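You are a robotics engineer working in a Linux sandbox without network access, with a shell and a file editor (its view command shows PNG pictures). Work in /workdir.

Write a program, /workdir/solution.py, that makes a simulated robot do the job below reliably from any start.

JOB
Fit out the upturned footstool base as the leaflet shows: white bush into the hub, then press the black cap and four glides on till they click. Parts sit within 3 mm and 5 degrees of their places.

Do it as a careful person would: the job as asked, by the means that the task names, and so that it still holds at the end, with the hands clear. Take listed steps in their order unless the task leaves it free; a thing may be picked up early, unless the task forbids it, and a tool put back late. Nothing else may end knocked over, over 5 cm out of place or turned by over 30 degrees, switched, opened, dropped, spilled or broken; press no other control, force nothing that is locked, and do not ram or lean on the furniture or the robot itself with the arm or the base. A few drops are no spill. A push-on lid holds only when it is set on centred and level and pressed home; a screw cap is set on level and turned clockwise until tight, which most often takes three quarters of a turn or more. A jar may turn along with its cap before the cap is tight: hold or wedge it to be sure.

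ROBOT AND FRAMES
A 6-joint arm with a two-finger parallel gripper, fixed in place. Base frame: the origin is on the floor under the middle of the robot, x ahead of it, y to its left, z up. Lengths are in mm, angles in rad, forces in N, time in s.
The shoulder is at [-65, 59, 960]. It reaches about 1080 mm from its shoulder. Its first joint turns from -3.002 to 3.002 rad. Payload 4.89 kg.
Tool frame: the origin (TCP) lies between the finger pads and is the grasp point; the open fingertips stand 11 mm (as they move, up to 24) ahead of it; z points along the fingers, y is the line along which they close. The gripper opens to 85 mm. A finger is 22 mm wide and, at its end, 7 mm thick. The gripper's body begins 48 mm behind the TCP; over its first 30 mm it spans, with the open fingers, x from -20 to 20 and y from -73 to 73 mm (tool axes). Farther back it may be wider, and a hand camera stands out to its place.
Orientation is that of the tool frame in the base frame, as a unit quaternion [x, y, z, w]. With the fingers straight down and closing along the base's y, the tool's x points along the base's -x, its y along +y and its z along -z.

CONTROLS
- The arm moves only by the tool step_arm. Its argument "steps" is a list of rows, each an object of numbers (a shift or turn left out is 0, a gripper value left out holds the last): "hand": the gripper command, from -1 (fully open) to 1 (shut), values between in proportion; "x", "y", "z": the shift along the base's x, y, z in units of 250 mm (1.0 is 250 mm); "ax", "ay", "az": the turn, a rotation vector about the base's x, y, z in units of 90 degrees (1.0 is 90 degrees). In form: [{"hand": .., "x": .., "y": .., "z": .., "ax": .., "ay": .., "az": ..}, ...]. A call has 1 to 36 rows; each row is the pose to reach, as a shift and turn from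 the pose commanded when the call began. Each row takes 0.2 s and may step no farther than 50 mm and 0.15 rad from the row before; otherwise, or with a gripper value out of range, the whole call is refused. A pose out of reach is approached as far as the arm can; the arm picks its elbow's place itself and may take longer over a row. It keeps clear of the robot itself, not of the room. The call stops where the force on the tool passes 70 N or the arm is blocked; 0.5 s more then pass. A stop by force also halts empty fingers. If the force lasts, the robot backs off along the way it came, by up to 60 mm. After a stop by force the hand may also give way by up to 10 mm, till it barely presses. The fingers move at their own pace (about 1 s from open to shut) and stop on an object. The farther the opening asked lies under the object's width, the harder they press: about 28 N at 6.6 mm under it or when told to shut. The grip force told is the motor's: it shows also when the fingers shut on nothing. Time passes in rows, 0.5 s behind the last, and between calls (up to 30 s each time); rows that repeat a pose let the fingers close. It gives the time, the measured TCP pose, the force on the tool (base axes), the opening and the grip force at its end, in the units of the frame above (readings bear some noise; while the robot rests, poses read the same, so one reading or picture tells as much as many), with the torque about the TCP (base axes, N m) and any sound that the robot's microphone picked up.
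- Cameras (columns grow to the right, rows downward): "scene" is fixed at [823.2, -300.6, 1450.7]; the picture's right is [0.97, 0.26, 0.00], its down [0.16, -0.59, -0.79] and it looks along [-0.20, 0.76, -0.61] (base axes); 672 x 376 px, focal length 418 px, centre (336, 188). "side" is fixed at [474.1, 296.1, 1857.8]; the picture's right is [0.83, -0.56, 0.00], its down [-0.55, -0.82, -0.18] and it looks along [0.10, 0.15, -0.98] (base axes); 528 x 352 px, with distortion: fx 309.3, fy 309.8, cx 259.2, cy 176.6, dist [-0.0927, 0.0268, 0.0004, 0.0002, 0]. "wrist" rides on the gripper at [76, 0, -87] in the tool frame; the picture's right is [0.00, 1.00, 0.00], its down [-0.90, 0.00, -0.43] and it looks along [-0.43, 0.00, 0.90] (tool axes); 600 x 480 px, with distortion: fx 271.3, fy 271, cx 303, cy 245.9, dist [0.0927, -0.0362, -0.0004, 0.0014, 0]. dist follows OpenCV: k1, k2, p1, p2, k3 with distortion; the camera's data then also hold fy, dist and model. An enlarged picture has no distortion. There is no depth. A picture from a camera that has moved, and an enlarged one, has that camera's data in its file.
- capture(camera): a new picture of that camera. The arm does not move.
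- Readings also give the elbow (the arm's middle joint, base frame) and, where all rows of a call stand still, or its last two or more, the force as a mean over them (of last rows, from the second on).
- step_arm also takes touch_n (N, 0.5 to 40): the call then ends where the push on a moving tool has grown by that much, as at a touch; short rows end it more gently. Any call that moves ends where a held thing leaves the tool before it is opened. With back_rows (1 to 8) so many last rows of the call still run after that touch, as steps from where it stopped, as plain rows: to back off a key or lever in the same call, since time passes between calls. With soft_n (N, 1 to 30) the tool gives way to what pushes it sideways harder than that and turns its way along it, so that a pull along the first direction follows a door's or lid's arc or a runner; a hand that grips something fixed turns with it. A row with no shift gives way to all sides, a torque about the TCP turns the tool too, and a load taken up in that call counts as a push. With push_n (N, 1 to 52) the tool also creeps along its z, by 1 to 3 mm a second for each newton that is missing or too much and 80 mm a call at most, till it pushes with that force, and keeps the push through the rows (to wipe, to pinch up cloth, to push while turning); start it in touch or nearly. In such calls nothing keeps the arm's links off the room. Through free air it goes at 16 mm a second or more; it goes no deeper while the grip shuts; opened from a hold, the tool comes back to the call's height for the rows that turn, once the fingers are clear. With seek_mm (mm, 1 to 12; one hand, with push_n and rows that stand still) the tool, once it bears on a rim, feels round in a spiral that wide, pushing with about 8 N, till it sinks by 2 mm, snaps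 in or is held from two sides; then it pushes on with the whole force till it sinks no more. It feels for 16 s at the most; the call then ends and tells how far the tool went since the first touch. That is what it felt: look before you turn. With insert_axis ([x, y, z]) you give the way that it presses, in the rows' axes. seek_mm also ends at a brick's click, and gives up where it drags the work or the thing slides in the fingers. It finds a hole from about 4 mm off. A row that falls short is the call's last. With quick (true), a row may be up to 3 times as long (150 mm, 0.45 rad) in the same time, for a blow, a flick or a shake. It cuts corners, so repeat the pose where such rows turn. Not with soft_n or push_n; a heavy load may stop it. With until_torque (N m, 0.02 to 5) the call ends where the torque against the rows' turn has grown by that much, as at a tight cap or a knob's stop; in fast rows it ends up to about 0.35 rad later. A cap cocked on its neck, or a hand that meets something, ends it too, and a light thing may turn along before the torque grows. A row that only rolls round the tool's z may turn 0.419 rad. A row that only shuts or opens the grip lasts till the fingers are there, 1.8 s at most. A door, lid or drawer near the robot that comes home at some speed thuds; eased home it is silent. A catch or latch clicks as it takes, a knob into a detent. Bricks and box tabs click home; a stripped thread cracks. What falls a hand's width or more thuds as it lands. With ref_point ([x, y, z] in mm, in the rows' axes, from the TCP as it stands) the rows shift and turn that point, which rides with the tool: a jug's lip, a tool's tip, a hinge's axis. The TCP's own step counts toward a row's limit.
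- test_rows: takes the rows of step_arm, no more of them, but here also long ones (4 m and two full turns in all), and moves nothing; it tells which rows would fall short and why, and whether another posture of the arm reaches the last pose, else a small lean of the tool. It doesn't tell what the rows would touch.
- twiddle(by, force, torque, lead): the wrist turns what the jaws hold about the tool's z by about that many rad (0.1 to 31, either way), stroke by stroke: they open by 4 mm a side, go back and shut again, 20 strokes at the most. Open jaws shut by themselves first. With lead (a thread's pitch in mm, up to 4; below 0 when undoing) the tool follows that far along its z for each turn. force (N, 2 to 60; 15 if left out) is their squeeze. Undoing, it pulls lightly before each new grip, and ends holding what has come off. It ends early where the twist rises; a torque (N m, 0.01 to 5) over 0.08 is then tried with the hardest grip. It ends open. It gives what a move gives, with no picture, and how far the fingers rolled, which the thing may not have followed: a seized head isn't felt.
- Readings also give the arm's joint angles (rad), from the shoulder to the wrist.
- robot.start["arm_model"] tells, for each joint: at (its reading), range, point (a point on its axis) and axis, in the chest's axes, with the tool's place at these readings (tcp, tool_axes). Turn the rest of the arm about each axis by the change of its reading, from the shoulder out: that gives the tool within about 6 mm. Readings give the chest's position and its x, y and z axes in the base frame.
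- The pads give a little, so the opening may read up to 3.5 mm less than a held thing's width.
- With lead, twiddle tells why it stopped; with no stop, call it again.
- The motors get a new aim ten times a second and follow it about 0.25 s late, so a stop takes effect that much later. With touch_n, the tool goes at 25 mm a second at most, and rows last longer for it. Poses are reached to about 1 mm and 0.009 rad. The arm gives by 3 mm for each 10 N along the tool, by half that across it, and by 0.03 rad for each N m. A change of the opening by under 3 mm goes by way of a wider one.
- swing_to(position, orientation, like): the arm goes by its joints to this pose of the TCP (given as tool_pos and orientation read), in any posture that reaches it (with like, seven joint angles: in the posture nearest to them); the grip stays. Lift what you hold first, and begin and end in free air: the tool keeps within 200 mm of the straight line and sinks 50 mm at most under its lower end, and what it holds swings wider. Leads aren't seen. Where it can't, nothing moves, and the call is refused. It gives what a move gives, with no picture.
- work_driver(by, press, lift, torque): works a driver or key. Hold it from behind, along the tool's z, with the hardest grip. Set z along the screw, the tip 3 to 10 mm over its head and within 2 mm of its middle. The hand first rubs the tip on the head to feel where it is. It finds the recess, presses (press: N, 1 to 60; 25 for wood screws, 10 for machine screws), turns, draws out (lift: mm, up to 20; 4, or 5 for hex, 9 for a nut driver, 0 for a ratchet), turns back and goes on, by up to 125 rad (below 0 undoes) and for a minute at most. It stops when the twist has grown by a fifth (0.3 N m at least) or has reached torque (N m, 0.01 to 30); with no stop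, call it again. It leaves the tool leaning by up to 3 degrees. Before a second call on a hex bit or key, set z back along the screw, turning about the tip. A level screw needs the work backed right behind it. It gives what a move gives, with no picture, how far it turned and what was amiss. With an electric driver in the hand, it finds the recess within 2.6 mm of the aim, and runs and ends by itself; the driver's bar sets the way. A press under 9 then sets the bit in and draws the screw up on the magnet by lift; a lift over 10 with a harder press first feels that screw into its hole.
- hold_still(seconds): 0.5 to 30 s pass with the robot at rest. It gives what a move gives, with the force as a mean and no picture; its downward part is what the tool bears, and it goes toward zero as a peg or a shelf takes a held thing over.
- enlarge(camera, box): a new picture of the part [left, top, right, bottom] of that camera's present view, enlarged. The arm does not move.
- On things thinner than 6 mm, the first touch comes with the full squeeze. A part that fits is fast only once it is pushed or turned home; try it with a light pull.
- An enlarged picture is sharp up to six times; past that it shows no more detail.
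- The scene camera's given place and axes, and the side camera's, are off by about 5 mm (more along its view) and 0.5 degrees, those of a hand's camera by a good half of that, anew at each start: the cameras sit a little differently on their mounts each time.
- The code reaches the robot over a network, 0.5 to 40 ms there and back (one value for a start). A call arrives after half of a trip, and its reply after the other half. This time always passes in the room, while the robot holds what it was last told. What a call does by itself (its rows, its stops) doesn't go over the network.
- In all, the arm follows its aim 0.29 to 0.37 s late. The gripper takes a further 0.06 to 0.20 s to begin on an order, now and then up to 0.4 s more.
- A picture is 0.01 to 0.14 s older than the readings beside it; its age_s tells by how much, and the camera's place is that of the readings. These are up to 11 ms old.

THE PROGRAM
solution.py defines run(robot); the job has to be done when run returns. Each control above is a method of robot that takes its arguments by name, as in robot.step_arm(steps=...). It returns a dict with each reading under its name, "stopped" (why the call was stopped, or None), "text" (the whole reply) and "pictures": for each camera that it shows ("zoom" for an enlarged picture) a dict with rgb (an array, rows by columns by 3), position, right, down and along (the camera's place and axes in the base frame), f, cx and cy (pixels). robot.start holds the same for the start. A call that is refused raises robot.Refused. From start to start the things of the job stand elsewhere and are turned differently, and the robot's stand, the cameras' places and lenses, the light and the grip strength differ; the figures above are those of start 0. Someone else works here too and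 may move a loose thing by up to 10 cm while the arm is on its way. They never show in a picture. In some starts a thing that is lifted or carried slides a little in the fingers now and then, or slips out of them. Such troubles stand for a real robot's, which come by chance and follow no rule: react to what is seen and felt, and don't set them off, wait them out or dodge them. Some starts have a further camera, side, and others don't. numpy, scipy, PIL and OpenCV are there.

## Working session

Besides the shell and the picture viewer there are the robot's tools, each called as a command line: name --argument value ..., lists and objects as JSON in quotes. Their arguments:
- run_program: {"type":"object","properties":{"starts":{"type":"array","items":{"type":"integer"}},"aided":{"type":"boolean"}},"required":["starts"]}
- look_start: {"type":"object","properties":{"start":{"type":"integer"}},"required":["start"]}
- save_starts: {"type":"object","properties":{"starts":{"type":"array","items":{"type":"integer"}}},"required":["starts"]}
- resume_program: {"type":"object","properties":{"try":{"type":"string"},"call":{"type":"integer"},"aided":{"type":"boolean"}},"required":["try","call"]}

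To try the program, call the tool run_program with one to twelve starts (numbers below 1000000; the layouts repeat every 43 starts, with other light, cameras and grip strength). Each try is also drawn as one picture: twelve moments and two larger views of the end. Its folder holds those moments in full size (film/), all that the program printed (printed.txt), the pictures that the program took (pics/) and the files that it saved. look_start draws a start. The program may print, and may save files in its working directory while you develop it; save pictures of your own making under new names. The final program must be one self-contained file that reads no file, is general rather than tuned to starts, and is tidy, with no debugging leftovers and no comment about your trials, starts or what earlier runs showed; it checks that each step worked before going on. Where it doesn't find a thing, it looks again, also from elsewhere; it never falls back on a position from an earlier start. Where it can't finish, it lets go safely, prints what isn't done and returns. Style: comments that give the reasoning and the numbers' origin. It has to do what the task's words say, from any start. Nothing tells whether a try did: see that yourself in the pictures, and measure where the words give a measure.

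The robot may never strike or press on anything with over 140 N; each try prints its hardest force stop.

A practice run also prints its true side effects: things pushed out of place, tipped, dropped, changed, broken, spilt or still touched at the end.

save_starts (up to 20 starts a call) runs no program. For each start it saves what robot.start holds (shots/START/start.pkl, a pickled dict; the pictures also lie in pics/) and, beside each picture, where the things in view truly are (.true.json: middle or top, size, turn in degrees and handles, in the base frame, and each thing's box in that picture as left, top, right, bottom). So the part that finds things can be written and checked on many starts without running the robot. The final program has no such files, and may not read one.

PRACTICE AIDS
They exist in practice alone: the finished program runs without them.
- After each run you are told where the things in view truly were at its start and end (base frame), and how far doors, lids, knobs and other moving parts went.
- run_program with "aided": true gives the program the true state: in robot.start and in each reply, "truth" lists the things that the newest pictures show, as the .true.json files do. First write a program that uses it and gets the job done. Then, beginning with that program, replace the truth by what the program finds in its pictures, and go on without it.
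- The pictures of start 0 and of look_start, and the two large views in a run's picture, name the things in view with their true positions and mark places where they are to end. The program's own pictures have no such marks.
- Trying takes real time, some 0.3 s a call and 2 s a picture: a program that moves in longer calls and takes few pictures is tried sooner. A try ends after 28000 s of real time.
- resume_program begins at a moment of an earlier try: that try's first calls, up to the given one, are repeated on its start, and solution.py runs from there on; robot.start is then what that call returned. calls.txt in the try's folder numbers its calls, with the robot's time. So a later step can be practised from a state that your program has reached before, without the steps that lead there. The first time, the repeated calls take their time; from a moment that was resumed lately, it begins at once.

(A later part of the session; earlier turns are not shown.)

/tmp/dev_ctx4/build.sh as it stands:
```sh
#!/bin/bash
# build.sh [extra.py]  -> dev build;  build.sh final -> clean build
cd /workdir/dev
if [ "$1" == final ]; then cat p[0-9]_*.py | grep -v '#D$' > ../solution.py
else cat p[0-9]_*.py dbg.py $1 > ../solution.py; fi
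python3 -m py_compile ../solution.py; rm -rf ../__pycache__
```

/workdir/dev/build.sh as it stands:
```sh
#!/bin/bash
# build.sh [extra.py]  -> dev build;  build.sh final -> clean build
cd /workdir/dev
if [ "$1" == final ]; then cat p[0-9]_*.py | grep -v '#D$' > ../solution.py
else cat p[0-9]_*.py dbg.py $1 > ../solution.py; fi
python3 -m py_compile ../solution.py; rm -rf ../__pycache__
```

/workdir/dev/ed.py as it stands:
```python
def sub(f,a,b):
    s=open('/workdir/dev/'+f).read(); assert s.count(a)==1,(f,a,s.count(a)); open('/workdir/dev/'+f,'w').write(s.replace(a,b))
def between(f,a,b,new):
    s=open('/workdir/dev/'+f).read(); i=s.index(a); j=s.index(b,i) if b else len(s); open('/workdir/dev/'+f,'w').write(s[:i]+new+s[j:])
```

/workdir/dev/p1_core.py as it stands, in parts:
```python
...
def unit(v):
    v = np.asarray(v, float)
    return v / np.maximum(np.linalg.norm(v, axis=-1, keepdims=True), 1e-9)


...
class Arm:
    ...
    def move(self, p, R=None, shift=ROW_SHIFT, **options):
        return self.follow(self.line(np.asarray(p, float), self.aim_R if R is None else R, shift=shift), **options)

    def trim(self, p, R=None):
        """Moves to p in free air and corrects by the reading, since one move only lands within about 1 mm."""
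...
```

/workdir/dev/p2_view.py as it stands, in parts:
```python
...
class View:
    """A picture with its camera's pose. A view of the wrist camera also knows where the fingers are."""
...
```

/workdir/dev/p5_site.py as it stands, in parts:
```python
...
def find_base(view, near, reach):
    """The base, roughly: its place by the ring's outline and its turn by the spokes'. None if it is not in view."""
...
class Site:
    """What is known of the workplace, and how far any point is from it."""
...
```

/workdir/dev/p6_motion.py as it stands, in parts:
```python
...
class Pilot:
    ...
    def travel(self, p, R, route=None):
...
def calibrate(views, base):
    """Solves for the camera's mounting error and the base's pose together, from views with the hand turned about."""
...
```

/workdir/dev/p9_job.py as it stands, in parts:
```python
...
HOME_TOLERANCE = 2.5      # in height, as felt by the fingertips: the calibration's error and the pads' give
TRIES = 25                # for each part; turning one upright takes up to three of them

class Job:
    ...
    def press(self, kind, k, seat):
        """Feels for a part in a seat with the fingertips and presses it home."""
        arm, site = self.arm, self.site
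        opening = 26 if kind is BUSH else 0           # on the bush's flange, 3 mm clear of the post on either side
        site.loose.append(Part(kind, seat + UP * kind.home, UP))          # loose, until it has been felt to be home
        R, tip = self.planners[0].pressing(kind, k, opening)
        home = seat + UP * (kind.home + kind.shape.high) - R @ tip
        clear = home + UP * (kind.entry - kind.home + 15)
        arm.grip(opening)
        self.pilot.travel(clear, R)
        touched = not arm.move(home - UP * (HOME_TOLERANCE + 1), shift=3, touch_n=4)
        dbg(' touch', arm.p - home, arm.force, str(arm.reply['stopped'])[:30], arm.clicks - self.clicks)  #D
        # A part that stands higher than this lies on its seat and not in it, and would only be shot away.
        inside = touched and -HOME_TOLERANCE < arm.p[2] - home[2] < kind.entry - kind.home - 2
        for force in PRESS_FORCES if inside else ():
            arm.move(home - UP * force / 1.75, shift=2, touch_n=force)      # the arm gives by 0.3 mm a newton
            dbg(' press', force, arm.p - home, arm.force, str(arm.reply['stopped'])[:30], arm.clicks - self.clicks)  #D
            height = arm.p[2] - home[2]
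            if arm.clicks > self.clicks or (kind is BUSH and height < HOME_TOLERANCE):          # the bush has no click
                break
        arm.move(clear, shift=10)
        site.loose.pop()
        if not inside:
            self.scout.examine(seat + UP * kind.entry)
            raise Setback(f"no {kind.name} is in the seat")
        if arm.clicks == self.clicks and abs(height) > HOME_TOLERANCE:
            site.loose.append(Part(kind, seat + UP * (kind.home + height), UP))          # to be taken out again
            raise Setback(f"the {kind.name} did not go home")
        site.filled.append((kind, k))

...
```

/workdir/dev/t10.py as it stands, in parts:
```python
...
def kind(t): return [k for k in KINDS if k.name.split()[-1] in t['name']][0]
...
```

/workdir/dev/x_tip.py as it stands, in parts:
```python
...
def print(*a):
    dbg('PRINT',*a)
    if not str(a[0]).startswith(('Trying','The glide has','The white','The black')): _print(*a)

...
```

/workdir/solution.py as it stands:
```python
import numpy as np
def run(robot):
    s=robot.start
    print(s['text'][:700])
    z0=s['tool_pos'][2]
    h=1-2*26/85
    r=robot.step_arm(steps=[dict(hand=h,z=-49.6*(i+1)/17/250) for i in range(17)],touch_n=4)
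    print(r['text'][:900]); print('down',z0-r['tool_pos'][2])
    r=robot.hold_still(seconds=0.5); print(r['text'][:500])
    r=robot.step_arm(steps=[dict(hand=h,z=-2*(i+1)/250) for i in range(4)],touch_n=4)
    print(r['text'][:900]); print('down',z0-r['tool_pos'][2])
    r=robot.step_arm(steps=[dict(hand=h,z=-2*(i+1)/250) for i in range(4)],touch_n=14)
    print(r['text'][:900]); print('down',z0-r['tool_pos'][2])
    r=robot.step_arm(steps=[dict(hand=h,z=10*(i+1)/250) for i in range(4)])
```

```bash
cd /workdir; dev/build.sh; cp solution.py /tmp/soldev.py; cat > dev/t19.py <<'E'
import sys, json, glob, os
import numpy as np
from PIL import Image
os.chdir('/tmp')
sys.path.insert(0,'/tmp')
import soldev as S
S.dbg=lambda *a: print(*[np.round(x,2).tolist() if isinstance(x,(np.ndarray,float)) else x for x in a])
def load(f,opening=85):
    p=json.load(open(f)); p['rgb']=np.array(Image.open(f[:-5]+'.png').convert('RGB'))
    ax=S.unit([p['right'],p['down'],p['along']]); R=ax.T@S.CAMERA_AXES
    return S.View(p,np.array(p['position'])-R@S.CAMERA_AT,opening)
def calib(run,verbose=False):
    fs=sorted(glob.glob('/workdir/runs/%s/pics/*.json'%run))
    fs=[f for f in fs if not os.path.basename(f).startswith('000')]
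    wr=[i for i,f in enumerate(fs) if 'wrist' in f]
    v0=load(fs[0]); 
    # rough base
    near=v0.tcp+440*v0.tool[:,2]; near[2]=750
    site=S.Site(v0,near,np.array([-65,59,960.]))
    base=S.find_base(v0,site.origin,110)
    views=[load(f) for f in fs[wr[1]:wr[5]] if 'zoom' in f]
    return views,base
if __name__=='__main__':
  for run in sys.argv[1:]:
    views,base=calib(run)
    print(run,len(views),base)
    r=S.calibrate(views,base)
E
python3 dev/t19.py 032_start73 032_start71 032_start72 032_start74 032_start75 032_start76 032_start77 032_start78 032_start79 032_start80 032_start81 032_start82
```

```text
032_start73 15 Base(centre=array([556.85070801, 442.72247314, 750.        ]), yaw=np.float64(0.0))
calib 15 [0.22, -0.2, 2.96] [-0.31, 0.2, -0.31] [558.26, 445.65, 751.6] 0.33 0.13 0.21
032_start71 17 Base(centre=array([626.70819092, 374.96380615, 750.        ]), yaw=np.float64(0.0))
calib 17 [-0.62, 2.36, -0.11] [0.16, -0.04, 0.06] [628.6, 374.8, 751.27] 0.1 0.11 0.22
032_start72 17 Base(centre=array([665.02807617, 479.7935791 , 750.        ]), yaw=np.float64(0.017453292519943295))
calib 16 [-1.84, 4.34, -9.25] [0.32, -0.22, -0.12] [665.08, 480.57, 751.38] -0.03 0.15 0.31
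032_start74 17 Base(centre=array([610.61279297, 170.17765808, 750.        ]), yaw=np.float64(0.7853981633974483))
calib 17 [-1.18, 0.5, 2.13] [0.13, 0.22, -0.08] [609.83, 169.89, 751.12] 45.37 0.11 0.24
032_start75 16 Base(centre=array([631.4765625 , 514.92053223, 750.        ]), yaw=np.float64(0.0))
calib 16 [2.14, -1.21, 3.1] [0.09, -0.03, 0.05] [629.59, 515.78, 750.84] -0.02 0.09 0.27
032_start76 17 Base(centre=array([660.22521973, 479.27362061, 750.        ]), yaw=np.float64(0.0))
calib 16 [0.34, 4.21, -1.41] [-0.11, 0.08, -0.39] [664.11, 480.86, 751.45] 0.33 0.08 0.16
032_start77 17 Base(centre=array([658.23730469, 409.33981323, 750.        ]), yaw=np.float64(0.0))
calib 15 [-3.43, 4.05, -2.36] [-0.41, 0.16, -0.08] [665.08, 410.18, 752.2] 0.12 0.11 0.44
032_start78 17 Base(centre=array([664.84503174, 477.48791504, 750.        ]), yaw=np.float64(0.0))
calib 17 [1.54, 0.84, -0.87] [-0.1, 0.1, 0.13] [664.48, 480.46, 751.25] -0.27 0.13 0.27
032_start79 16 Base(centre=array([736.76159668, 481.43579102, 750.        ]), yaw=np.float64(0.0))
calib 16 [1.36, 0.95, -1.5] [0.21, -0.09, 0.1] [735.32, 480.49, 751.03] -0.01 0.14 0.46
032_start80 17 Base(centre=array([700.85845947, 518.70715332, 750.        ]), yaw=np.float64(0.017453292519943295))
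calib 17 [-0.9, -0.27, 0.96] [0.27, -0.12, 0.15] [699.81, 516.43, 750.65] 0.18 0.12 0.22
032_start81 17 Base(centre=array([701.29785156, 377.47137451, 750.        ]), yaw=np.float64(0.0))
calib 17 [-0.74, -1.54, 0.45] [0.04, -0.06, 0.06] [700.33, 374.71, 750.81] 0.12 0.11 0.4
032_start82 17 Base(centre=array([627.84094238, 442.4362793 , 750.        ]), yaw=np.float64(0.0))
calib 16 [3.45, 3.06, -0.97] [-0.06, -0.26, 0.01] [629.61, 445.44, 751.26] -0.17 0.12 0.27
```

```bash
cd /workdir; cat > solution.py <<'E'
def run(robot):
    s=robot.start
    print(s['tool_pos'],s['force'],s['stopped'],s['grip_width'],s['time_s'])
E
```

```text
(no output)
```

resume_program --try "032_start73" --call 127

```text
start 73: the program ran to its end; ended at 168 s after 0 calls; force stops 0; side effects: fs bush is still touched; picture: runs/035_start73/film.png
truly, at the start (base frame, mm): white hub bush middle [496.0, 740.0, 763.0], turned 23.0 degrees; black post cap middle [698.0, 182.0, 758.0], turned 163.0 degrees; grey foot glide middle [372.0, 663.0, 762.0], turned -80.0 degrees; grey foot glide middle [308.0, 614.0, 762.0], turned -74.0 degrees; grey foot glide middle [819.0, 308.0, 762.0], turned -113.0 degrees; grey foot glide middle [729.0, 357.0, 762.0], turned -143.0 degrees
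truly, at the end (base frame, mm): white hub bush middle [558.0, 445.0, 822.0], turned 10.0 degrees; black post cap middle [698.0, 182.0, 758.0], turned 163.0 degrees; grey foot glide middle [372.0, 663.0, 762.0], turned -80.0 degrees; grey foot glide middle [308.0, 614.0, 762.0], turned -74.0 degrees; grey foot glide middle [819.0, 308.0, 762.0], turned -113.0 degrees; grey foot glide middle [729.0, 357.0, 762.0], turned -143.0 degrees; footstool base middle [559.0, 446.0, 799.0], turned -45.0 degrees; footstool job board middle [559.0, 445.0, 753.0], turned -45.0 degrees; footstool leaflet middle [782.0, 654.0, 873.0], turned -50.0 degrees
[558.9, 447.0, 857.8] [-0.7, -0.1, 0.6] stopped in row 17: the force on the tool changed by as much as was asked; the commanded pose now lies on the row's line, as far along as the tool got 26.6 167.9
```

resume_program --try "032_start73" --call 122

```text
start 73: the program ran to its end; ended at 158 s after 0 calls; force stops 0; side effects: fs bush is still touched; picture: runs/036_start73/film.png
truly, at the start (base frame, mm): white hub bush middle [496.0, 740.0, 763.0], turned 23.0 degrees; black post cap middle [698.0, 182.0, 758.0], turned 163.0 degrees; grey foot glide middle [372.0, 663.0, 762.0], turned -80.0 degrees; grey foot glide middle [308.0, 614.0, 762.0], turned -74.0 degrees; grey foot glide middle [819.0, 308.0, 762.0], turned -113.0 degrees; grey foot glide middle [729.0, 357.0, 762.0], turned -143.0 degrees
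truly, at the end (base frame, mm): white hub bush middle [559.0, 446.0, 829.0], turned 8.0 degrees; black post cap middle [698.0, 182.0, 758.0], turned 163.0 degrees; grey foot glide middle [372.0, 663.0, 762.0], turned -80.0 degrees; grey foot glide middle [308.0, 614.0, 762.0], turned -74.0 degrees; grey foot glide middle [819.0, 308.0, 762.0], turned -113.0 degrees; grey foot glide middle [729.0, 357.0, 762.0], turned -143.0 degrees; footstool base middle [559.0, 446.0, 799.0], turned -45.0 degrees; footstool job board middle [559.0, 445.0, 753.0], turned -45.0 degrees; footstool leaflet middle [782.0, 654.0, 873.0], turned -50.0 degrees
[556.2, 444.4, 853.7] [-1.1, -0.9, 0.4] None 39.8 158.3
```

```bash
cd /workdir/dev; python3 - <<'E'
from ed import *
sub('p9_job.py','''TRIES = 25 ''','''EMPTY_DEPTH = 4.0         # an empty seat is felt at least 6.6 mm lower than a fitted part (the post without its cap)
TRIES = 25 ''')
sub('p9_job.py','''        self.pilot.travel(clear, R)
        touched = not arm.move(home - UP * (HOME_TOLERANCE + 1), shift=3, touch_n=4)
''','''        self.pilot.travel(clear, R)
        arm.trim(clear)
        arm.move(home - UP * 2 * EMPTY_DEPTH, shift=3, touch_n=4)
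''')
sub('p9_job.py','''inside = touched and -HOME_TOLERANCE < arm.p[2] - home[2] < kind.entry - kind.home - 2''','''inside = -EMPTY_DEPTH < arm.p[2] - home[2] < kind.entry - kind.home - 2''')
sub('p9_job.py','''if arm.clicks == self.clicks and abs(height) > HOME_TOLERANCE:''','''if arm.clicks == self.clicks and height > HOME_TOLERANCE:''')
E
cat p7_find.py p8_plan.py; sed -n 150,400p p5_site.py
```

```text
# --------------------------------------------------------------------------------------------------- finding the parts

# Axes all round, about 17 degrees apart.
ALL_AXES = np.array([leaning(tilt, azimuth) for tilt in np.linspace(0, np.pi, 12)
                     for azimuth in np.linspace(0, 2 * np.pi, max(1, round(22 * np.sin(tilt))), endpoint=False)])


def scan(view, shape, axes, near, reach, count, normal=UP):
    """Slides the outline for each axis around a point. Returns the best few poses (centre, axis) that differ."""
    step = 0.7
    grid = plane_grid(near, shape.radius * 2 + reach + 2, step, normal)
    field = edge_field(view, grid, step)
    scored = []
    for axis in axes:
        points, normals = shape.outline(near, axis, view.position, SHADED)
        agreement, shift = best_shift(field, grid, step, view.position, points, normals, reach)
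        if agreement > 0.22 * len(points):
            scored.append((agreement - 0.2 * len(points), near + shift, axis))
    chosen = []
    for _, centre, axis in sorted(scored, key=lambda entry: -entry[0]):
        if len(chosen) < count and all(angle_between(axis, other) > 0.35 for _, other in chosen):
            chosen.append((centre, axis))
    return chosen


def untinted(rgb, grey):
    """Whether colours are the bench's grey or the bush's warm white, not the mat's green, brown or wood."""
    green, red = np.moveaxis(chroma(rgb) - grey, -1, 0)
    return (green < 0.08) & (green > -0.07 + 0.4 * np.maximum(red, 0)) & (np.abs(red) < 0.25)


def round_spots(view, centre, half, grey):
    """The points of a level square that have an untinted patch with edges all around it: (roundness, point)."""
    grid = plane_grid(centre, half + 24, 1.0)
    field = edge_field(view, grid, 1.0)
    # Whichever way a part lies, most of its outline runs round its centre, 9 to 21 mm out. A straight edge
    # touches such a ring on one side only, so the four sides are scored apart and the best one is left out.
    offset = plane_grid(np.zeros(3), 24, 1.0)[1:, 1:]
    distance, bearing = np.linalg.norm(offset, axis=-1), np.arctan2(offset[..., 1], offset[..., 0])
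    roundness = np.zeros(field.shape)
    for radius in (11.5, 15.5, 19.0):
        sides = []
        for side in np.arange(4) * np.pi / 2:
            arc = np.exp(-0.5 * ((distance - radius) / 2.0) ** 2) * (np.cos(bearing - side) > np.sqrt(0.5))
            sides.append(cv2.filter2D(field.real, -1, arc * np.cos(2 * bearing) / arc.sum())
                         + cv2.filter2D(field.imag, -1, arc * np.sin(2 * bearing) / arc.sum()))
        roundness = np.maximum(roundness, np.sort(sides, axis=0)[:3].mean(axis=0))
    roundness *= ndimage.uniform_filter(untinted(view.colours(grid), grey).astype(float), 25) > 0.3
    peaks = (roundness == ndimage.maximum_filter(roundness, 25)) & (roundness > 0.1)
    peaks &= np.abs(grid - centre).max(axis=-1) <= half
    dbg('spots', view.no, *[(np.round(g[:2]).tolist(), round(float(r), 2)) for g, r in zip(grid[peaks], roundness[peaks])])  #D
    return list(zip(roundness[peaks], grid[peaks]))


def looks_like(kind, colours, site):
    """Whether the colours of a part's faces suit a kind. Even lit, the cap has under 0.6 of the bench's brightness."""
    dark, bright = np.percentile(colours.mean(axis=-1), [30, 80]) / site.brightness
    return untinted(colours, site.grey).mean() > 0.5 and (dark < 0.62 if kind is CAP else bright > 0.5)


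def at_rest(kind, axis, tolerance):
    """Whether a part with this axis would lie still on level ground, to within tolerance degrees."""
    return np.abs(np.degrees(angle_between(axis, UP)) - [180, *(rest for rest, _ in kind.rests)]).min() < tolerance


def guesses(view, near, site):
    """The poses in which a part would explain one view of a spot, the best first: (fit, kind)."""
    found = []
    for kind in KINDS:
        lying = fan(np.radians([rest for rest, _ in kind.rests[1:]]), 30)      # the likely axes get a finer search
        for centre, axis in scan(view, kind.shape, ALL_AXES, near, 14, 5) + scan(view, kind.shape, lying, near, 14, 3):
            faces = kind.shape.surface(centre, axis, view.position)
            faces = faces[view.shows(faces)]
            if len(faces) > 8 and looks_like(kind, view.colours(faces), site):
                frame = frame_about(unit(centre - view.position))
                found.append((fit_shape([view], kind.shape, centre, axis, (3, 3, 3, 0.2, 0.2, 0.2), frame), kind))
    return sorted(found, key=lambda entry: -entry[0].merit)


def crossing(views, points):
    """The point nearest to the lines of sight from the views through their points."""
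    across = [np.eye(3) - np.outer(*[unit(point - view.position)] * 2) for view, point in zip(views, points)]
    return np.linalg.solve(sum(across), sum(a @ point for a, point in zip(across, points)))


def recognise(views, guessed, site):
    """The part that explains all views best and rests on something, from the guesses for each: (fit, kind) or None."""
    found = []

    def consider(kind, centre, axis):
        joint = fit_shape(views, kind.shape, centre, axis)
        if abs(site.gap(Part(kind, joint.centre, joint.axis))) < 4:
            found.append((joint, kind))

    def likelihood(entry):
        fit, kind = entry
        return fit.merit + 0.05 * fit.count * at_rest(kind, fit.axis, 4)

    for k, (view, entries) in enumerate(zip(views, guessed)):
        other = views[k - 1]
        for fit, kind in [entry for entry in entries if entry[0].share > 0.35][:6]:
            for centre, _ in scan(other, kind.shape, [fit.axis], fit.centre, 20, 1):
                consider(kind, crossing([view, other], [fit.centre, centre]), fit.axis)
    if found:
        # A fit can settle some degrees off, so the tilts at which the part can rest are tried as well.
        fit, kind = max(found, key=likelihood)
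        for tilt in np.radians([180, *(rest for rest, _ in kind.rests)]):
            if abs(tilt - angle_between(fit.axis, UP)) < 0.5:
                consider(kind, fit.centre, leaning(tilt, np.arctan2(fit.axis[1], fit.axis[0])))
    return max(found, key=likelihood, default=None)


class Scout:
    """Looks for the loose parts with the wrist camera and enters them in the site."""

    def __init__(self, eye, pilot):
        self.eye, self.pilot, self.site = eye, pilot, pilot.site

    def missing(self):
        known = [part.kind for part in self.site.loose + self.site.fitted]
        return [kind for kind in KINDS if sum(other is kind for other in known) < kind.count]

    def _look(self, point, cameras, span):
        """A picture of a point from the first of the camera places that can be reached."""
        for camera in cameras:
            pose = self.pilot.viewpoint(point, camera, span)
            route = pose and self.pilot.route(*pose)
            if route:
                self.pilot.travel(*pose, route)
                view = self.eye.close(point, span)
                view.screen(self.site.base.balls())
                return view
        return None

    def inspect(self, near):
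        """The part at a spot, measured in close pictures from two sides, or more if in doubt. None if there is none."""
        places = near + 240 * fan((0.55, 0.25), 10)
        room = np.array([self.pilot.sight_room(near, place) for place in places])
        places = places[room >= min(15, np.sort(room)[-7])]
        order = np.argsort(np.linalg.norm(places - self.pilot.arm.p - self.pilot.arm.R @ CAMERA_AT, axis=1))
        views, guessed, fit = [], [], None
        for enough in (None, 0.68, 0.62, 0.55):          # with each further view, less of the outline will do
            view = self._look(near, places[order], 90)
            if view is None:
                break
            views.append(view)
            guessed.append(guesses(view, near, self.site))
            dbg(' insp', near, view.no, *[(k.name[-5:], round(float(f.share), 2), int(f.merit), int(np.degrees(angle_between(f.axis, UP)))) for f, k in guessed[-1][:3]])  #D
            if enough is None:
                if not any(guess.share > 0.45 for guess, _ in guessed[0]):
                    return None
                near = guessed[0][0][0].centre
            else:
                fit, kind = recognise(views, guessed, self.site) or (None, None)
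                dbg('   both', *([] if fit is None else (kind.name, fit.centre, np.degrees(angle_between(fit.axis, UP)), fit.share, fit.merit, dtruth(view, fit))))  #D
                # A part that seems to lean on something is more often misjudged, so it needs better evidence.
                if fit is None or not 0.4 < fit.share < enough + 0.15 * (not at_rest(kind, fit.axis, 9)):
                    break
                near = fit.centre
            apart = np.min([angle_between(places - near, view.position - near) for view in views], axis=0)
            order = [k for k in np.argsort(np.abs(apart - 0.9)) if apart[k] > 0.3]
        if fit is None or fit.share < 0.55:
            return None
        # A part that is so nearly upright or upside down rests on its flat face.
        part = Part(kind, fit.centre, UP * np.sign(fit.axis[2]) if abs(fit.axis[2]) > np.cos(0.15) else fit.axis)
        return part._replace(centre=part.centre - UP * np.clip(self.site.gap(part), -1.5, 1.5))

    def examine(self, spot):
        """Enters the part at a spot, if there is one that is not known yet. Returns whether there was."""
        part = self.inspect(spot)
        if part is None or any(np.linalg.norm(part.centre - other.centre) < 12 for other in self.site.loose):
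            return False
        if part.kind not in self.missing():
            # There cannot be more parts than the job has, so one of those known has been moved. It will be found again.
            self.site.loose = [other for other in self.site.loose if other.kind is not part.kind]
        self.site.loose.append(part)
        return True

    def _accounted_for(self, spot, camera):
        """Whether a spot is off the bench, or what shows there is a known part or the leaflet."""
        u, v, _ = self.site.local(spot)
        sight_line, known = unit(camera - spot), self.site.loose + self.site.fitted
        return (v < -215 or abs(u) > BENCH_HALF
                or any(np.linalg.norm(np.cross(part.centre - spot, sight_line)) < 18 for part in known)
                or self.site.leaflet_distance(spot + np.arange(0, 300, 10.0)[:, None] * sight_line).min() < -3)

    def search(self, near):
        """Goes over the bench tile by tile, from near outward and then again from other sides, till none is missing."""
        site = self.site
        tiles = [site.at(u, v, 8) for u in (-540, -360, -180, 0, 180, 360, 540) for v in (-100, 90, 280)]
        tiles.sort(key=lambda tile: np.linalg.norm(tile - near))
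        inner = [tile for tile in tiles if abs(site.local(tile)[0]) < 400 and site.local(tile)[1] < 200]
        outer = [tile for tile in tiles if not any(tile is other for other in inner)]
        for slant in ((0, -0.1), (0, -0.55), (0.5, -0.2), (-0.5, -0.2)):
            for group in (inner, outer):
                faint, empty = [], []
                for tile in group:
                    inward = unit((self.pilot.arm.root - tile) * [1, 1, 0])
                    cameras = [tile + 360 * unit([*slant, 1] @ site.axes + k * inward) for k in (0, 0.25, 0.5, 0.8)]
                    view = self._look(tile, cameras, 300) if self.missing() else None
                    for roundness, spot in round_spots(view, tile, 140, site.grey) if view else ():
                        faint.append((roundness, spot, view.position))
                    # A part's outline scores over about 0.27; fainter spots, mostly stains, wait for the last tile.
                    faint.sort(key=lambda entry: entry[0])
                    while self.missing() and faint and (faint[-1][0] > 0.27 or tile is group[-1]) and len(empty) < 12:
                        _, spot, camera = faint.pop()
                        if not self._accounted_for(spot, camera) and all(np.linalg.norm(spot - e) > 10 for e in empty):
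                            if not self.examine(spot):
                                empty.append(spot)


# -------------------------------------------------------------------------------------------- choosing grips and places

STAND_OFF = 55.0                # from this far back the camera has the grasp point in the middle of its picture
STEEPEST = np.radians(53)       # beyond this lean the wrist comes down on the bench
EASY_LEAN = np.radians(31)      # up to this lean the camera has a good view of a seat, from either side
LETTING_GO = 10.0               # how much wider than a part the fingers open to let go of it
LAST_RESORT = 20.0              # the cost of moving a part without bringing it nearer to upright: over any other
POINTINGS = -fan(np.linspace(0.15, 0.9, 6), 12, with_upright=True)

Grip = namedtuple("Grip", "p R opening held")
Placing = namedtuple("Placing", "cost centre R seat")      # centre: where the part's is to go; seat: None on the ground


def in_world(held, p, R):
    return Part(held.kind, p + R @ held.centre, R @ held.axis)


def in_tool(part, p, R):
    return Part(part.kind, (part.centre - p) @ R, part.axis @ R)


def span(held):
    """How wide a held part is along the line on which the fingers close."""
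    along_line = held.axis[[0, 2, 1]]
    return held.kind.shape.drop(along_line) + held.kind.shape.drop(-along_line)


def righted(R, held, tilt=0.0):
    """The attitude nearest to R in which a held part has the given tilt."""
    axis = R @ held.axis
    return turn(unit(np.cross(axis, UP)) * (angle_between(axis, UP) - tilt)) @ R


def all_round(held, tilt=0.0):
    """The attitudes that give a held part a tilt with the least lean of the hand, in steps of 15 degrees."""
    R = righted(attitude(heading(0)), held, tilt)
    return [turn(UP * yaw) @ R for yaw in np.arange(24) * np.pi / 12]


def hand_drop(R, opening):
    """How far the hand reaches below the TCP."""
    balls = hand_balls(round(opening))
    return np.max(balls[:, 3] - balls[:, :3] @ R[2])


def lean_cost(lean):
    return 0.4 * lean + 3 * max(0, lean - np.radians(35))


def pad_contacts(kind, pitch):
    """The ways in which the pads can hold a part whose axis is pitched from the hand's: (cost, part in the tool frame).

    A round part touches each pad along a line, and most of that line should lie on the pad.
    """
    axis = np.array([np.sin(pitch), 0, -np.cos(pitch)])
    middle, length = np.mean(kind.band), np.ptp(kind.band)
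    tip = fingertip(2 * kind.shape.radius)
    contacts = []
    for x in (0, -3, 3, -5.5, 5.5, -7.5, 7.5):
        for short in np.linspace(0, length / 2, 5):
            contact = np.array([x, 0, tip - length / 2 - 2 + short])
            line = contact + np.linspace(-0.5, 0.5, 21)[:, None] * length * axis
            covered = np.mean((np.abs(line[:, 0]) < PAD_HALF_WIDTH - 0.5) & (line[:, 2] < tip - 0.5))
            if covered > 0.6:
< truncated lines 278-279 >
...is, axis)))
    return contacts


def ways_down(held):
    """The ways to set a held part down on level ground: (cost, its tilt, its centre's height when it is let go)."""
    shape, width, pitch = held.kind.shape, span(held), angle_between(held.axis, -UP)

    def room_below(tilt):
        """The part's height when it touches the ground, and how far over that the fingers make it stay."""
        R = righted(attitude(heading(0)), held, tilt)
        resting = shape.drop(R @ held.axis)
        fingers_below = max(hand_drop(R, width), hand_drop(R, width + LETTING_GO)) + (R @ held.centre)[2]
        return resting, max(0, fingers_below + 2 - resting)

    ways = [(LAST_RESORT, pitch, sum(room_below(pitch)))]          # hand upright, however the part then lies
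    for rest, greatest in np.radians(held.kind.rests) if abs(held.axis[1]) < 0.1 else ():
        tilt = np.clip(pitch - EASY_LEAN, rest, greatest)
        resting, fall = room_below(tilt)
        # The part may fall its last few millimetres, unless it has to balance on its stem.
        if abs(pitch - tilt) < STEEPEST and fall < (5 if greatest else 0.5):
            # Each grip that is still to come counts: one from a slant, two from flat on the side.
            ways.append(((3 if rest > 1.5 else 1.5) + lean_cost(abs(pitch - tilt)) + 0.1 * fall, tilt, resting + fall))
    return sorted(ways)


def square_grips(part):
    """Grips that close squarely across a part's axis: (cost, attitude, held part)."""
    level = frame_about(part.axis) if abs(part.axis[2]) > 0.999 else attitude(UP, part.axis)
    for pitch in np.radians(np.arange(-172.5, 180.1, 7.5)):          # about the line along which the fingers close
        attitudes = [level @ turn(UP * spin) @ turn([0, np.pi + pitch, 0]) for spin in np.arange(48) * np.pi / 24]
        attitudes = [R for R in attitudes if -R[2, 2] > np.cos(STEEPEST)]
        for cost, held in pad_contacts(part.kind, pitch) if attitudes else ():
            cost += 0.8 * abs(pitch) if abs(pitch) < EASY_LEAN else ways_down(held)[0][0]
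            yield from ((cost, R, held) for R in attitudes)


def skew_grips(part):
    """Grips that close on a part any way round, only to fetch it out of a corner: (cost, attitude, held part)."""
    rims = part.kind.shape.rim_points(np.zeros(3), part.axis, every=1)
    for R in (attitude(heading(yaw), pointing) for pointing in POINTINGS for yaw in np.arange(24) * np.pi / 12):
        local = rims @ R
        low, high = local[:, 1].min(), local[:, 1].max()
        touches = np.array([local[local[:, 1] < low + 1].mean(axis=0), local[local[:, 1] > high - 1].mean(axis=0)])
        # Both touches have to lie on the pads, and the more nearly opposite they are, the less the part will turn.
        skew = angle_between(touches[1] - touches[0], [0, 1, 0])
        middle = np.array([touches[:, 0].mean(), (low + high) / 2, touches[:, 2].max()])
        for x in (0, -4, 4, -7, 7):
            for depth in (8, 5, 2.5) if abs(x) + np.ptp(touches[:, 0]) / 2 < PAD_HALF_WIDTH - 1.5 else ():
                held = Part(part.kind, [x, 0, fingertip(high - low) - depth] - middle, part.axis @ R)
                yield LAST_RESORT + 1.5 * skew + 0.04 * abs(x) + 0.08 * (8 - depth), R, held


class Planner:
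    """Chooses among the possible poses by a cost, in which one more regrip counts 1.5."""

    def __init__(self, pilot, least_room):
        self.pilot, self.arm, self.site = pilot, pilot.arm, pilot.site
        self.least_room = least_room          # poses are reached to about 1 mm

    def _cost(self, p, R, shut, opened, without=None, enough=5.0):
        """How awkward it is to work in a pose and to back out along the fingers. Infinite if it cannot be done."""
        way = [(p - back * R[:, 2], R) for back in (0, 15, 35, STAND_OFF + 10)]
        if not all(self.arm.reaches(*pose) for pose in (way[0], way[-1], (p + 35 * UP, R))):
            return np.inf
        room = self.pilot.clearances(way[:1], shut, without)[0]
        if room >= self.least_room:
            room = min(room, self.pilot.clearances(way, opened, without).min())
        if room < self.least_room:
            return np.inf
        roll, roll_now = self.arm.roll(p, R), self.arm.roll(self.arm.aim_p, self.arm.aim_R)
        return (0.1 * max(0, enough - room) + 0.01 * max(0, 35 - self.arm.slack(p, R))
                + 0.03 * abs(roll - roll_now) + 0.5 * max(0, abs(roll) - 2.5))

    def seating(self, held, source, seats, enough=0.0):
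        """The best way to bring a held part from source into one of the seats, or the first cheaper than enough."""
        kind, width, best = held.kind, span(held), None
        if angle_between(held.axis, -UP) > EASY_LEAN + 0.1 or abs(held.axis[1]) > 0.1:
            return None
        way = {k: np.linalg.norm(self.site.base.seat(k) - source) / 200 for k in seats}
        for k in sorted(seats, key=way.get):
            detour = way[k] - min(way.values())
            for R in all_round(held) if best is None or detour < best.cost else ():
                # The fingers may meet the base before the part is home; 4 mm in, it stays put by itself.
                for short in np.arange(0, kind.entry - kind.home - 3.9, 1.5)[:7]:
                    centre = self.site.base.seat(k) + UP * (kind.home + short)
                    p = centre - R @ held.centre
                    cost = detour + 0.03 * short + self._cost(p, R, width, width + LETTING_GO, enough=2)
                    if np.isfinite(cost) or not self.arm.reaches(p, R):
                        break
                if np.isfinite(cost) and (best is None or cost < best.cost):
                    best = Placing(cost, centre, R, k)
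                    if cost < enough:
                        return best
        return best

    def pressing(self, kind, k, opening):
        """The pose in which the fingertips rest on a fitted part: flat, or by an edge if the reach asks for a lean."""
        options = []
        for pitch in (0, -0.15, 0.15, -0.3, 0.3, -0.45, 0.45):
            tip = np.array([-np.sign(pitch) * PAD_HALF_WIDTH, 0, fingertip(opening)])
            top = self.site.base.seat(k) + UP * (kind.home + kind.shape.high)
            for R in all_round(Part(kind, tip, np.array([np.sin(pitch), 0, -np.cos(pitch)]))):
                options.append((2 * abs(pitch) + self._cost(top + 8 * UP - R @ tip, R, opening, opening), R, tip))
            if min(option[0] for option in options) < 0.3:
                break
        cost, R, tip = min(options, key=lambda option: option[0])
        if not np.isfinite(cost):
            raise Trouble(f"the hand cannot get at the {kind.name} to press it")
        return R, tip

    def free_spots(self, without):
        """Level, open places on the board or beside it, away from the bench's front edge: the roomiest first."""
        site, spots = self.site, []
        ring = np.array([radius * heading(a) for radius in (0, 20, 40) for a in np.arange(12) * np.pi / 6])
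        for u in np.arange(-440, 441, 20):
            for v in np.arange(-110, 131, 20):
                spot = site.at(u, v, 0 if abs(u) < BOARD_HALF[0] else -BOARD_THICKNESS)
                level = abs(abs(u) - BOARD_HALF[0]) > 45 and site.distance(spot + ring + 12 * UP, without).min() > 11.5
                if level:
                    room = min(site.base.distance(spot + 60 * UP), site.leaflet_distance(spot + 60 * UP), 130)
                    reach = np.linalg.norm(spot - self.arm.root)
                    spots.append(((130 - room) / 200 + 0.3 * (abs(u) > BOARD_HALF[0]) + max(0, reach - 750) / 400
                                  + np.linalg.norm(spot - self.arm.p) / 1500, spot))
        chosen = []
        for cost, spot in sorted(spots, key=lambda entry: entry[0]):
            if all(np.linalg.norm(spot - other) > 50 for _, other in chosen):
                chosen.append((cost, spot))
        return chosen[:10]

    def _can_regrip(self, part, without):
        """Whether the hand could come at a part from the side of its head."""
        tilt = angle_between(part.axis, UP)
        pointing = -leaning(min(tilt, np.radians(38)), np.arctan2(part.axis[1], part.axis[0]))
        p, width = part.centre - 28 * pointing, 2 * part.kind.shape.radius + 14
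        return tilt < 0.6 or any(np.isfinite(self._cost(p, attitude(side, pointing), width, width, without))
                                 for side in (UP, -UP))

    def putting_down(self, held, spots, without=None):
        """The best way to set a held part down nearer to upright, where it can be gripped anew."""
        width, best = span(held), None
        for way_cost, tilt, height in ways_down(held):
            for spot_cost, spot in spots:
                for R in all_round(held, tilt) if best is None or way_cost + spot_cost < best.cost - 0.2 else ():
                    part = Part(held.kind, spot + height * UP, R @ held.axis)
                    p = part.centre - R @ held.centre
                    cost = way_cost + spot_cost + self._cost(p, R, width, width + LETTING_GO, without, enough=2)
                    if cost < (best.cost if best else np.inf) and self._can_regrip(part, without):
                        best = Placing(cost, part.centre, R, None)
        return best

    def _ranked(self, part, grips, tried):
        """The grips that pass a quick check of the room for fingertips and housings, the cheapest first."""
        def attitude_cost(R):
            like_failed = sum(np.linalg.norm(R - other) < 0.7 for other in tried)
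            return lean_cost(np.arccos(min(1, -R[2, 2]))) + 1.5 * abs(R[2, 1]) + like_failed

        ranked = sorted(((cost + attitude_cost(R), R, held) for cost, R, held in grips), key=lambda grip: grip[0])
        for first in range(0, len(ranked), 200):
            batch = ranked[first:first + 200]
            balls = np.array([hand_corners(round(span(held))) - [*held.centre, 0] for _, _, held in batch])
            points = part.centre + np.einsum("gij,gbj->gbi", [R for _, R, _ in batch], balls[..., :3])
            room = np.min(self.site.distance(points, part) - balls[..., 3], axis=1)
            yield from (grip for grip, free in zip(batch, room) if free >= self.least_room)

    def _comes_out(self, part, R):
        """Whether a part can follow the fingers back without catching on anything."""
        rims = part.kind.shape.rim_points(part.centre, part.axis)
        gaps = self.site.distance(rims - np.array([0, 8, 16, 32, 48])[:, None, None] * R[:, 2], part).min(axis=1)
        return gaps[1:].min() > min(gaps[0], 0) - 1

    def grip(self, part, grips, seats, tried, limit):
        """The best of some grips from which a loose part can be seated or set down. None if all cost over limit."""
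        best, best_cost, spots = None, limit, None
        onward = {}           # for each pose in the hand, what the step after the grip adds to the cost
        for cost, R, held in self._ranked(part, grips, tried):
            if cost > best_cost - 0.1:
                break
            p, width = part.centre - R @ held.centre, span(held)
            for extra, opening in ((0, width + 16), (0.3, width + 8)):
                total = cost + extra + self._cost(p, R, width, opening, part, enough=3.5)
                if np.isfinite(total):
                    break
            if total >= best_cost or not self._comes_out(part, R):
                continue
            if id(held) not in onward:
                direct = angle_between(held.axis, -UP) < EASY_LEAN and cost < LAST_RESORT
                if direct and self.seating(held, part.centre, seats, enough=np.inf):
                    onward[id(held)] = 0.0
                else:
                    spots = spots or self.free_spots(part)
                    placing = self.putting_down(held, spots, part)
                    counted = spots[0][0] + ways_down(held)[0][0] if placing and not direct else 0
                    onward[id(held)] = placing.cost - counted if placing else np.inf
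            if total + onward[id(held)] < best_cost and self.pilot.route(p - STAND_OFF * R[:, 2], R, opening):
                best, best_cost = Grip(p, R, opening, held), total + onward[id(held)]
        return best
        return feet[best], slopes[best], min(ends[0], ends[-1] - LEAFLET_WIDTH), max(ends[-1], ends[0] + LEAFLET_WIDTH)

    def leaflet_distance(self, points):
        """Signed distance to the wedge behind the leaflet's face. It is 300 mm tall and leans back by 24 degrees."""
        u, v, z = self.local(points)
        foot, slope, left, right = self.leaflet
        before = (foot + slope * u - v) / np.hypot(1, slope) * np.cos(0.42) + (z + BOARD_THICKNESS) * np.sin(0.42)
        return np.maximum.reduce([before, left - 25 - u, u - right - 25, z - 275]) - 5

    def ground_distance(self, points):
        """Signed distance to what a part can rest on: the bench, the board, its strips and the base."""
        u, v, z = self.local(points)
        return np.minimum.reduce([
            z + BOARD_THICKNESS, box_distance([u, v, z + BOARD_THICKNESS], [*BOARD_HALF, BOARD_THICKNESS]),
            box_distance([np.abs(u) - STRIP_AT[0], v - STRIP_AT[1], z], STRIP_HALF), self.base.distance(points)])

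    def distance(self, points, without=None):
        """Signed distance to everything but the part given as without. A wall and a shelf flank the bench."""
        to_flank = BENCH_HALF - np.abs(self.local(points)[0])
        distances = [self.ground_distance(points), self.leaflet_distance(points), to_flank]
        distances += [part_distance(points, part) for part in self.loose + self.fitted if part is not without]
        return np.minimum.reduce(distances)

    def base_can_go(self, place):
        """Whether the base can go straight to a place without coming near a part, a strip or the leaflet."""
        strips = [self.at(side * STRIP_AT[0] + u * STRIP_HALF[0], STRIP_AT[1] + v * STRIP_HALF[1], PLATE_THICKNESS)
                  for side, u, v in product((-1, 1), (-1, 1), np.linspace(-1, 1, 9))]
        things = np.concatenate([strips] + [part.kind.shape.rim_points(part.centre, part.axis) for part in self.loose])
        shifts = np.linspace(0, 1, 15)[:, None, None] * (place - self.base.centre)
        gaps = self.base.distance(things - shifts)
        balls = self.base._replace(centre=place).balls()
        to_leaflet = np.min(self.leaflet_distance(balls[:, :3]) - balls[:, 3])
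        return np.all(gaps >= np.minimum(6, gaps[0] - 1)) and to_leaflet > 10

    def on_plate(self, part):
        """Whether a part lies on the base's plate, and would go along with the base."""
        x, y, _ = np.abs((part.centre - self.base.centre) @ turn(UP * self.base.yaw))
        return (x + y) / np.sqrt(2) < PLATE_HALF - 3

    def gap(self, part):
        """How far a part in this pose would float over the ground, or sink into it if negative."""
        return self.ground_distance(part.kind.shape.rim_points(part.centre, part.axis)).min()
```

```bash
cd /workdir; dev/build.sh final; cp solution.py dev/final_C.txt; diff dev/final_B.txt solution.py; awk 'length>120' solution.py; grep -n "dbg\|#D" solution.py; wc solution.py
```

```text
1435a1436
> EMPTY_DEPTH = 4.0         # an empty seat is felt at least 6.6 mm lower than a fitted part (the post without its cap)
1783c1784,1785
<         touched = not arm.move(home - UP * (HOME_TOLERANCE + 1), shift=3, touch_n=4)
---
>         arm.trim(clear)
>         arm.move(home - UP * 2 * EMPTY_DEPTH, shift=3, touch_n=4)
1785c1787
<         inside = touched and -HOME_TOLERANCE < arm.p[2] - home[2] < kind.entry - kind.home - 2
---
>         inside = -EMPTY_DEPTH < arm.p[2] - home[2] < kind.entry - kind.home - 2
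1796c1798
<         if arm.clicks == self.clicks and abs(height) > HOME_TOLERANCE:
---
>         if arm.clicks == self.clicks and height > HOME_TOLERANCE:
  1883  13002 102158 solution.py
```

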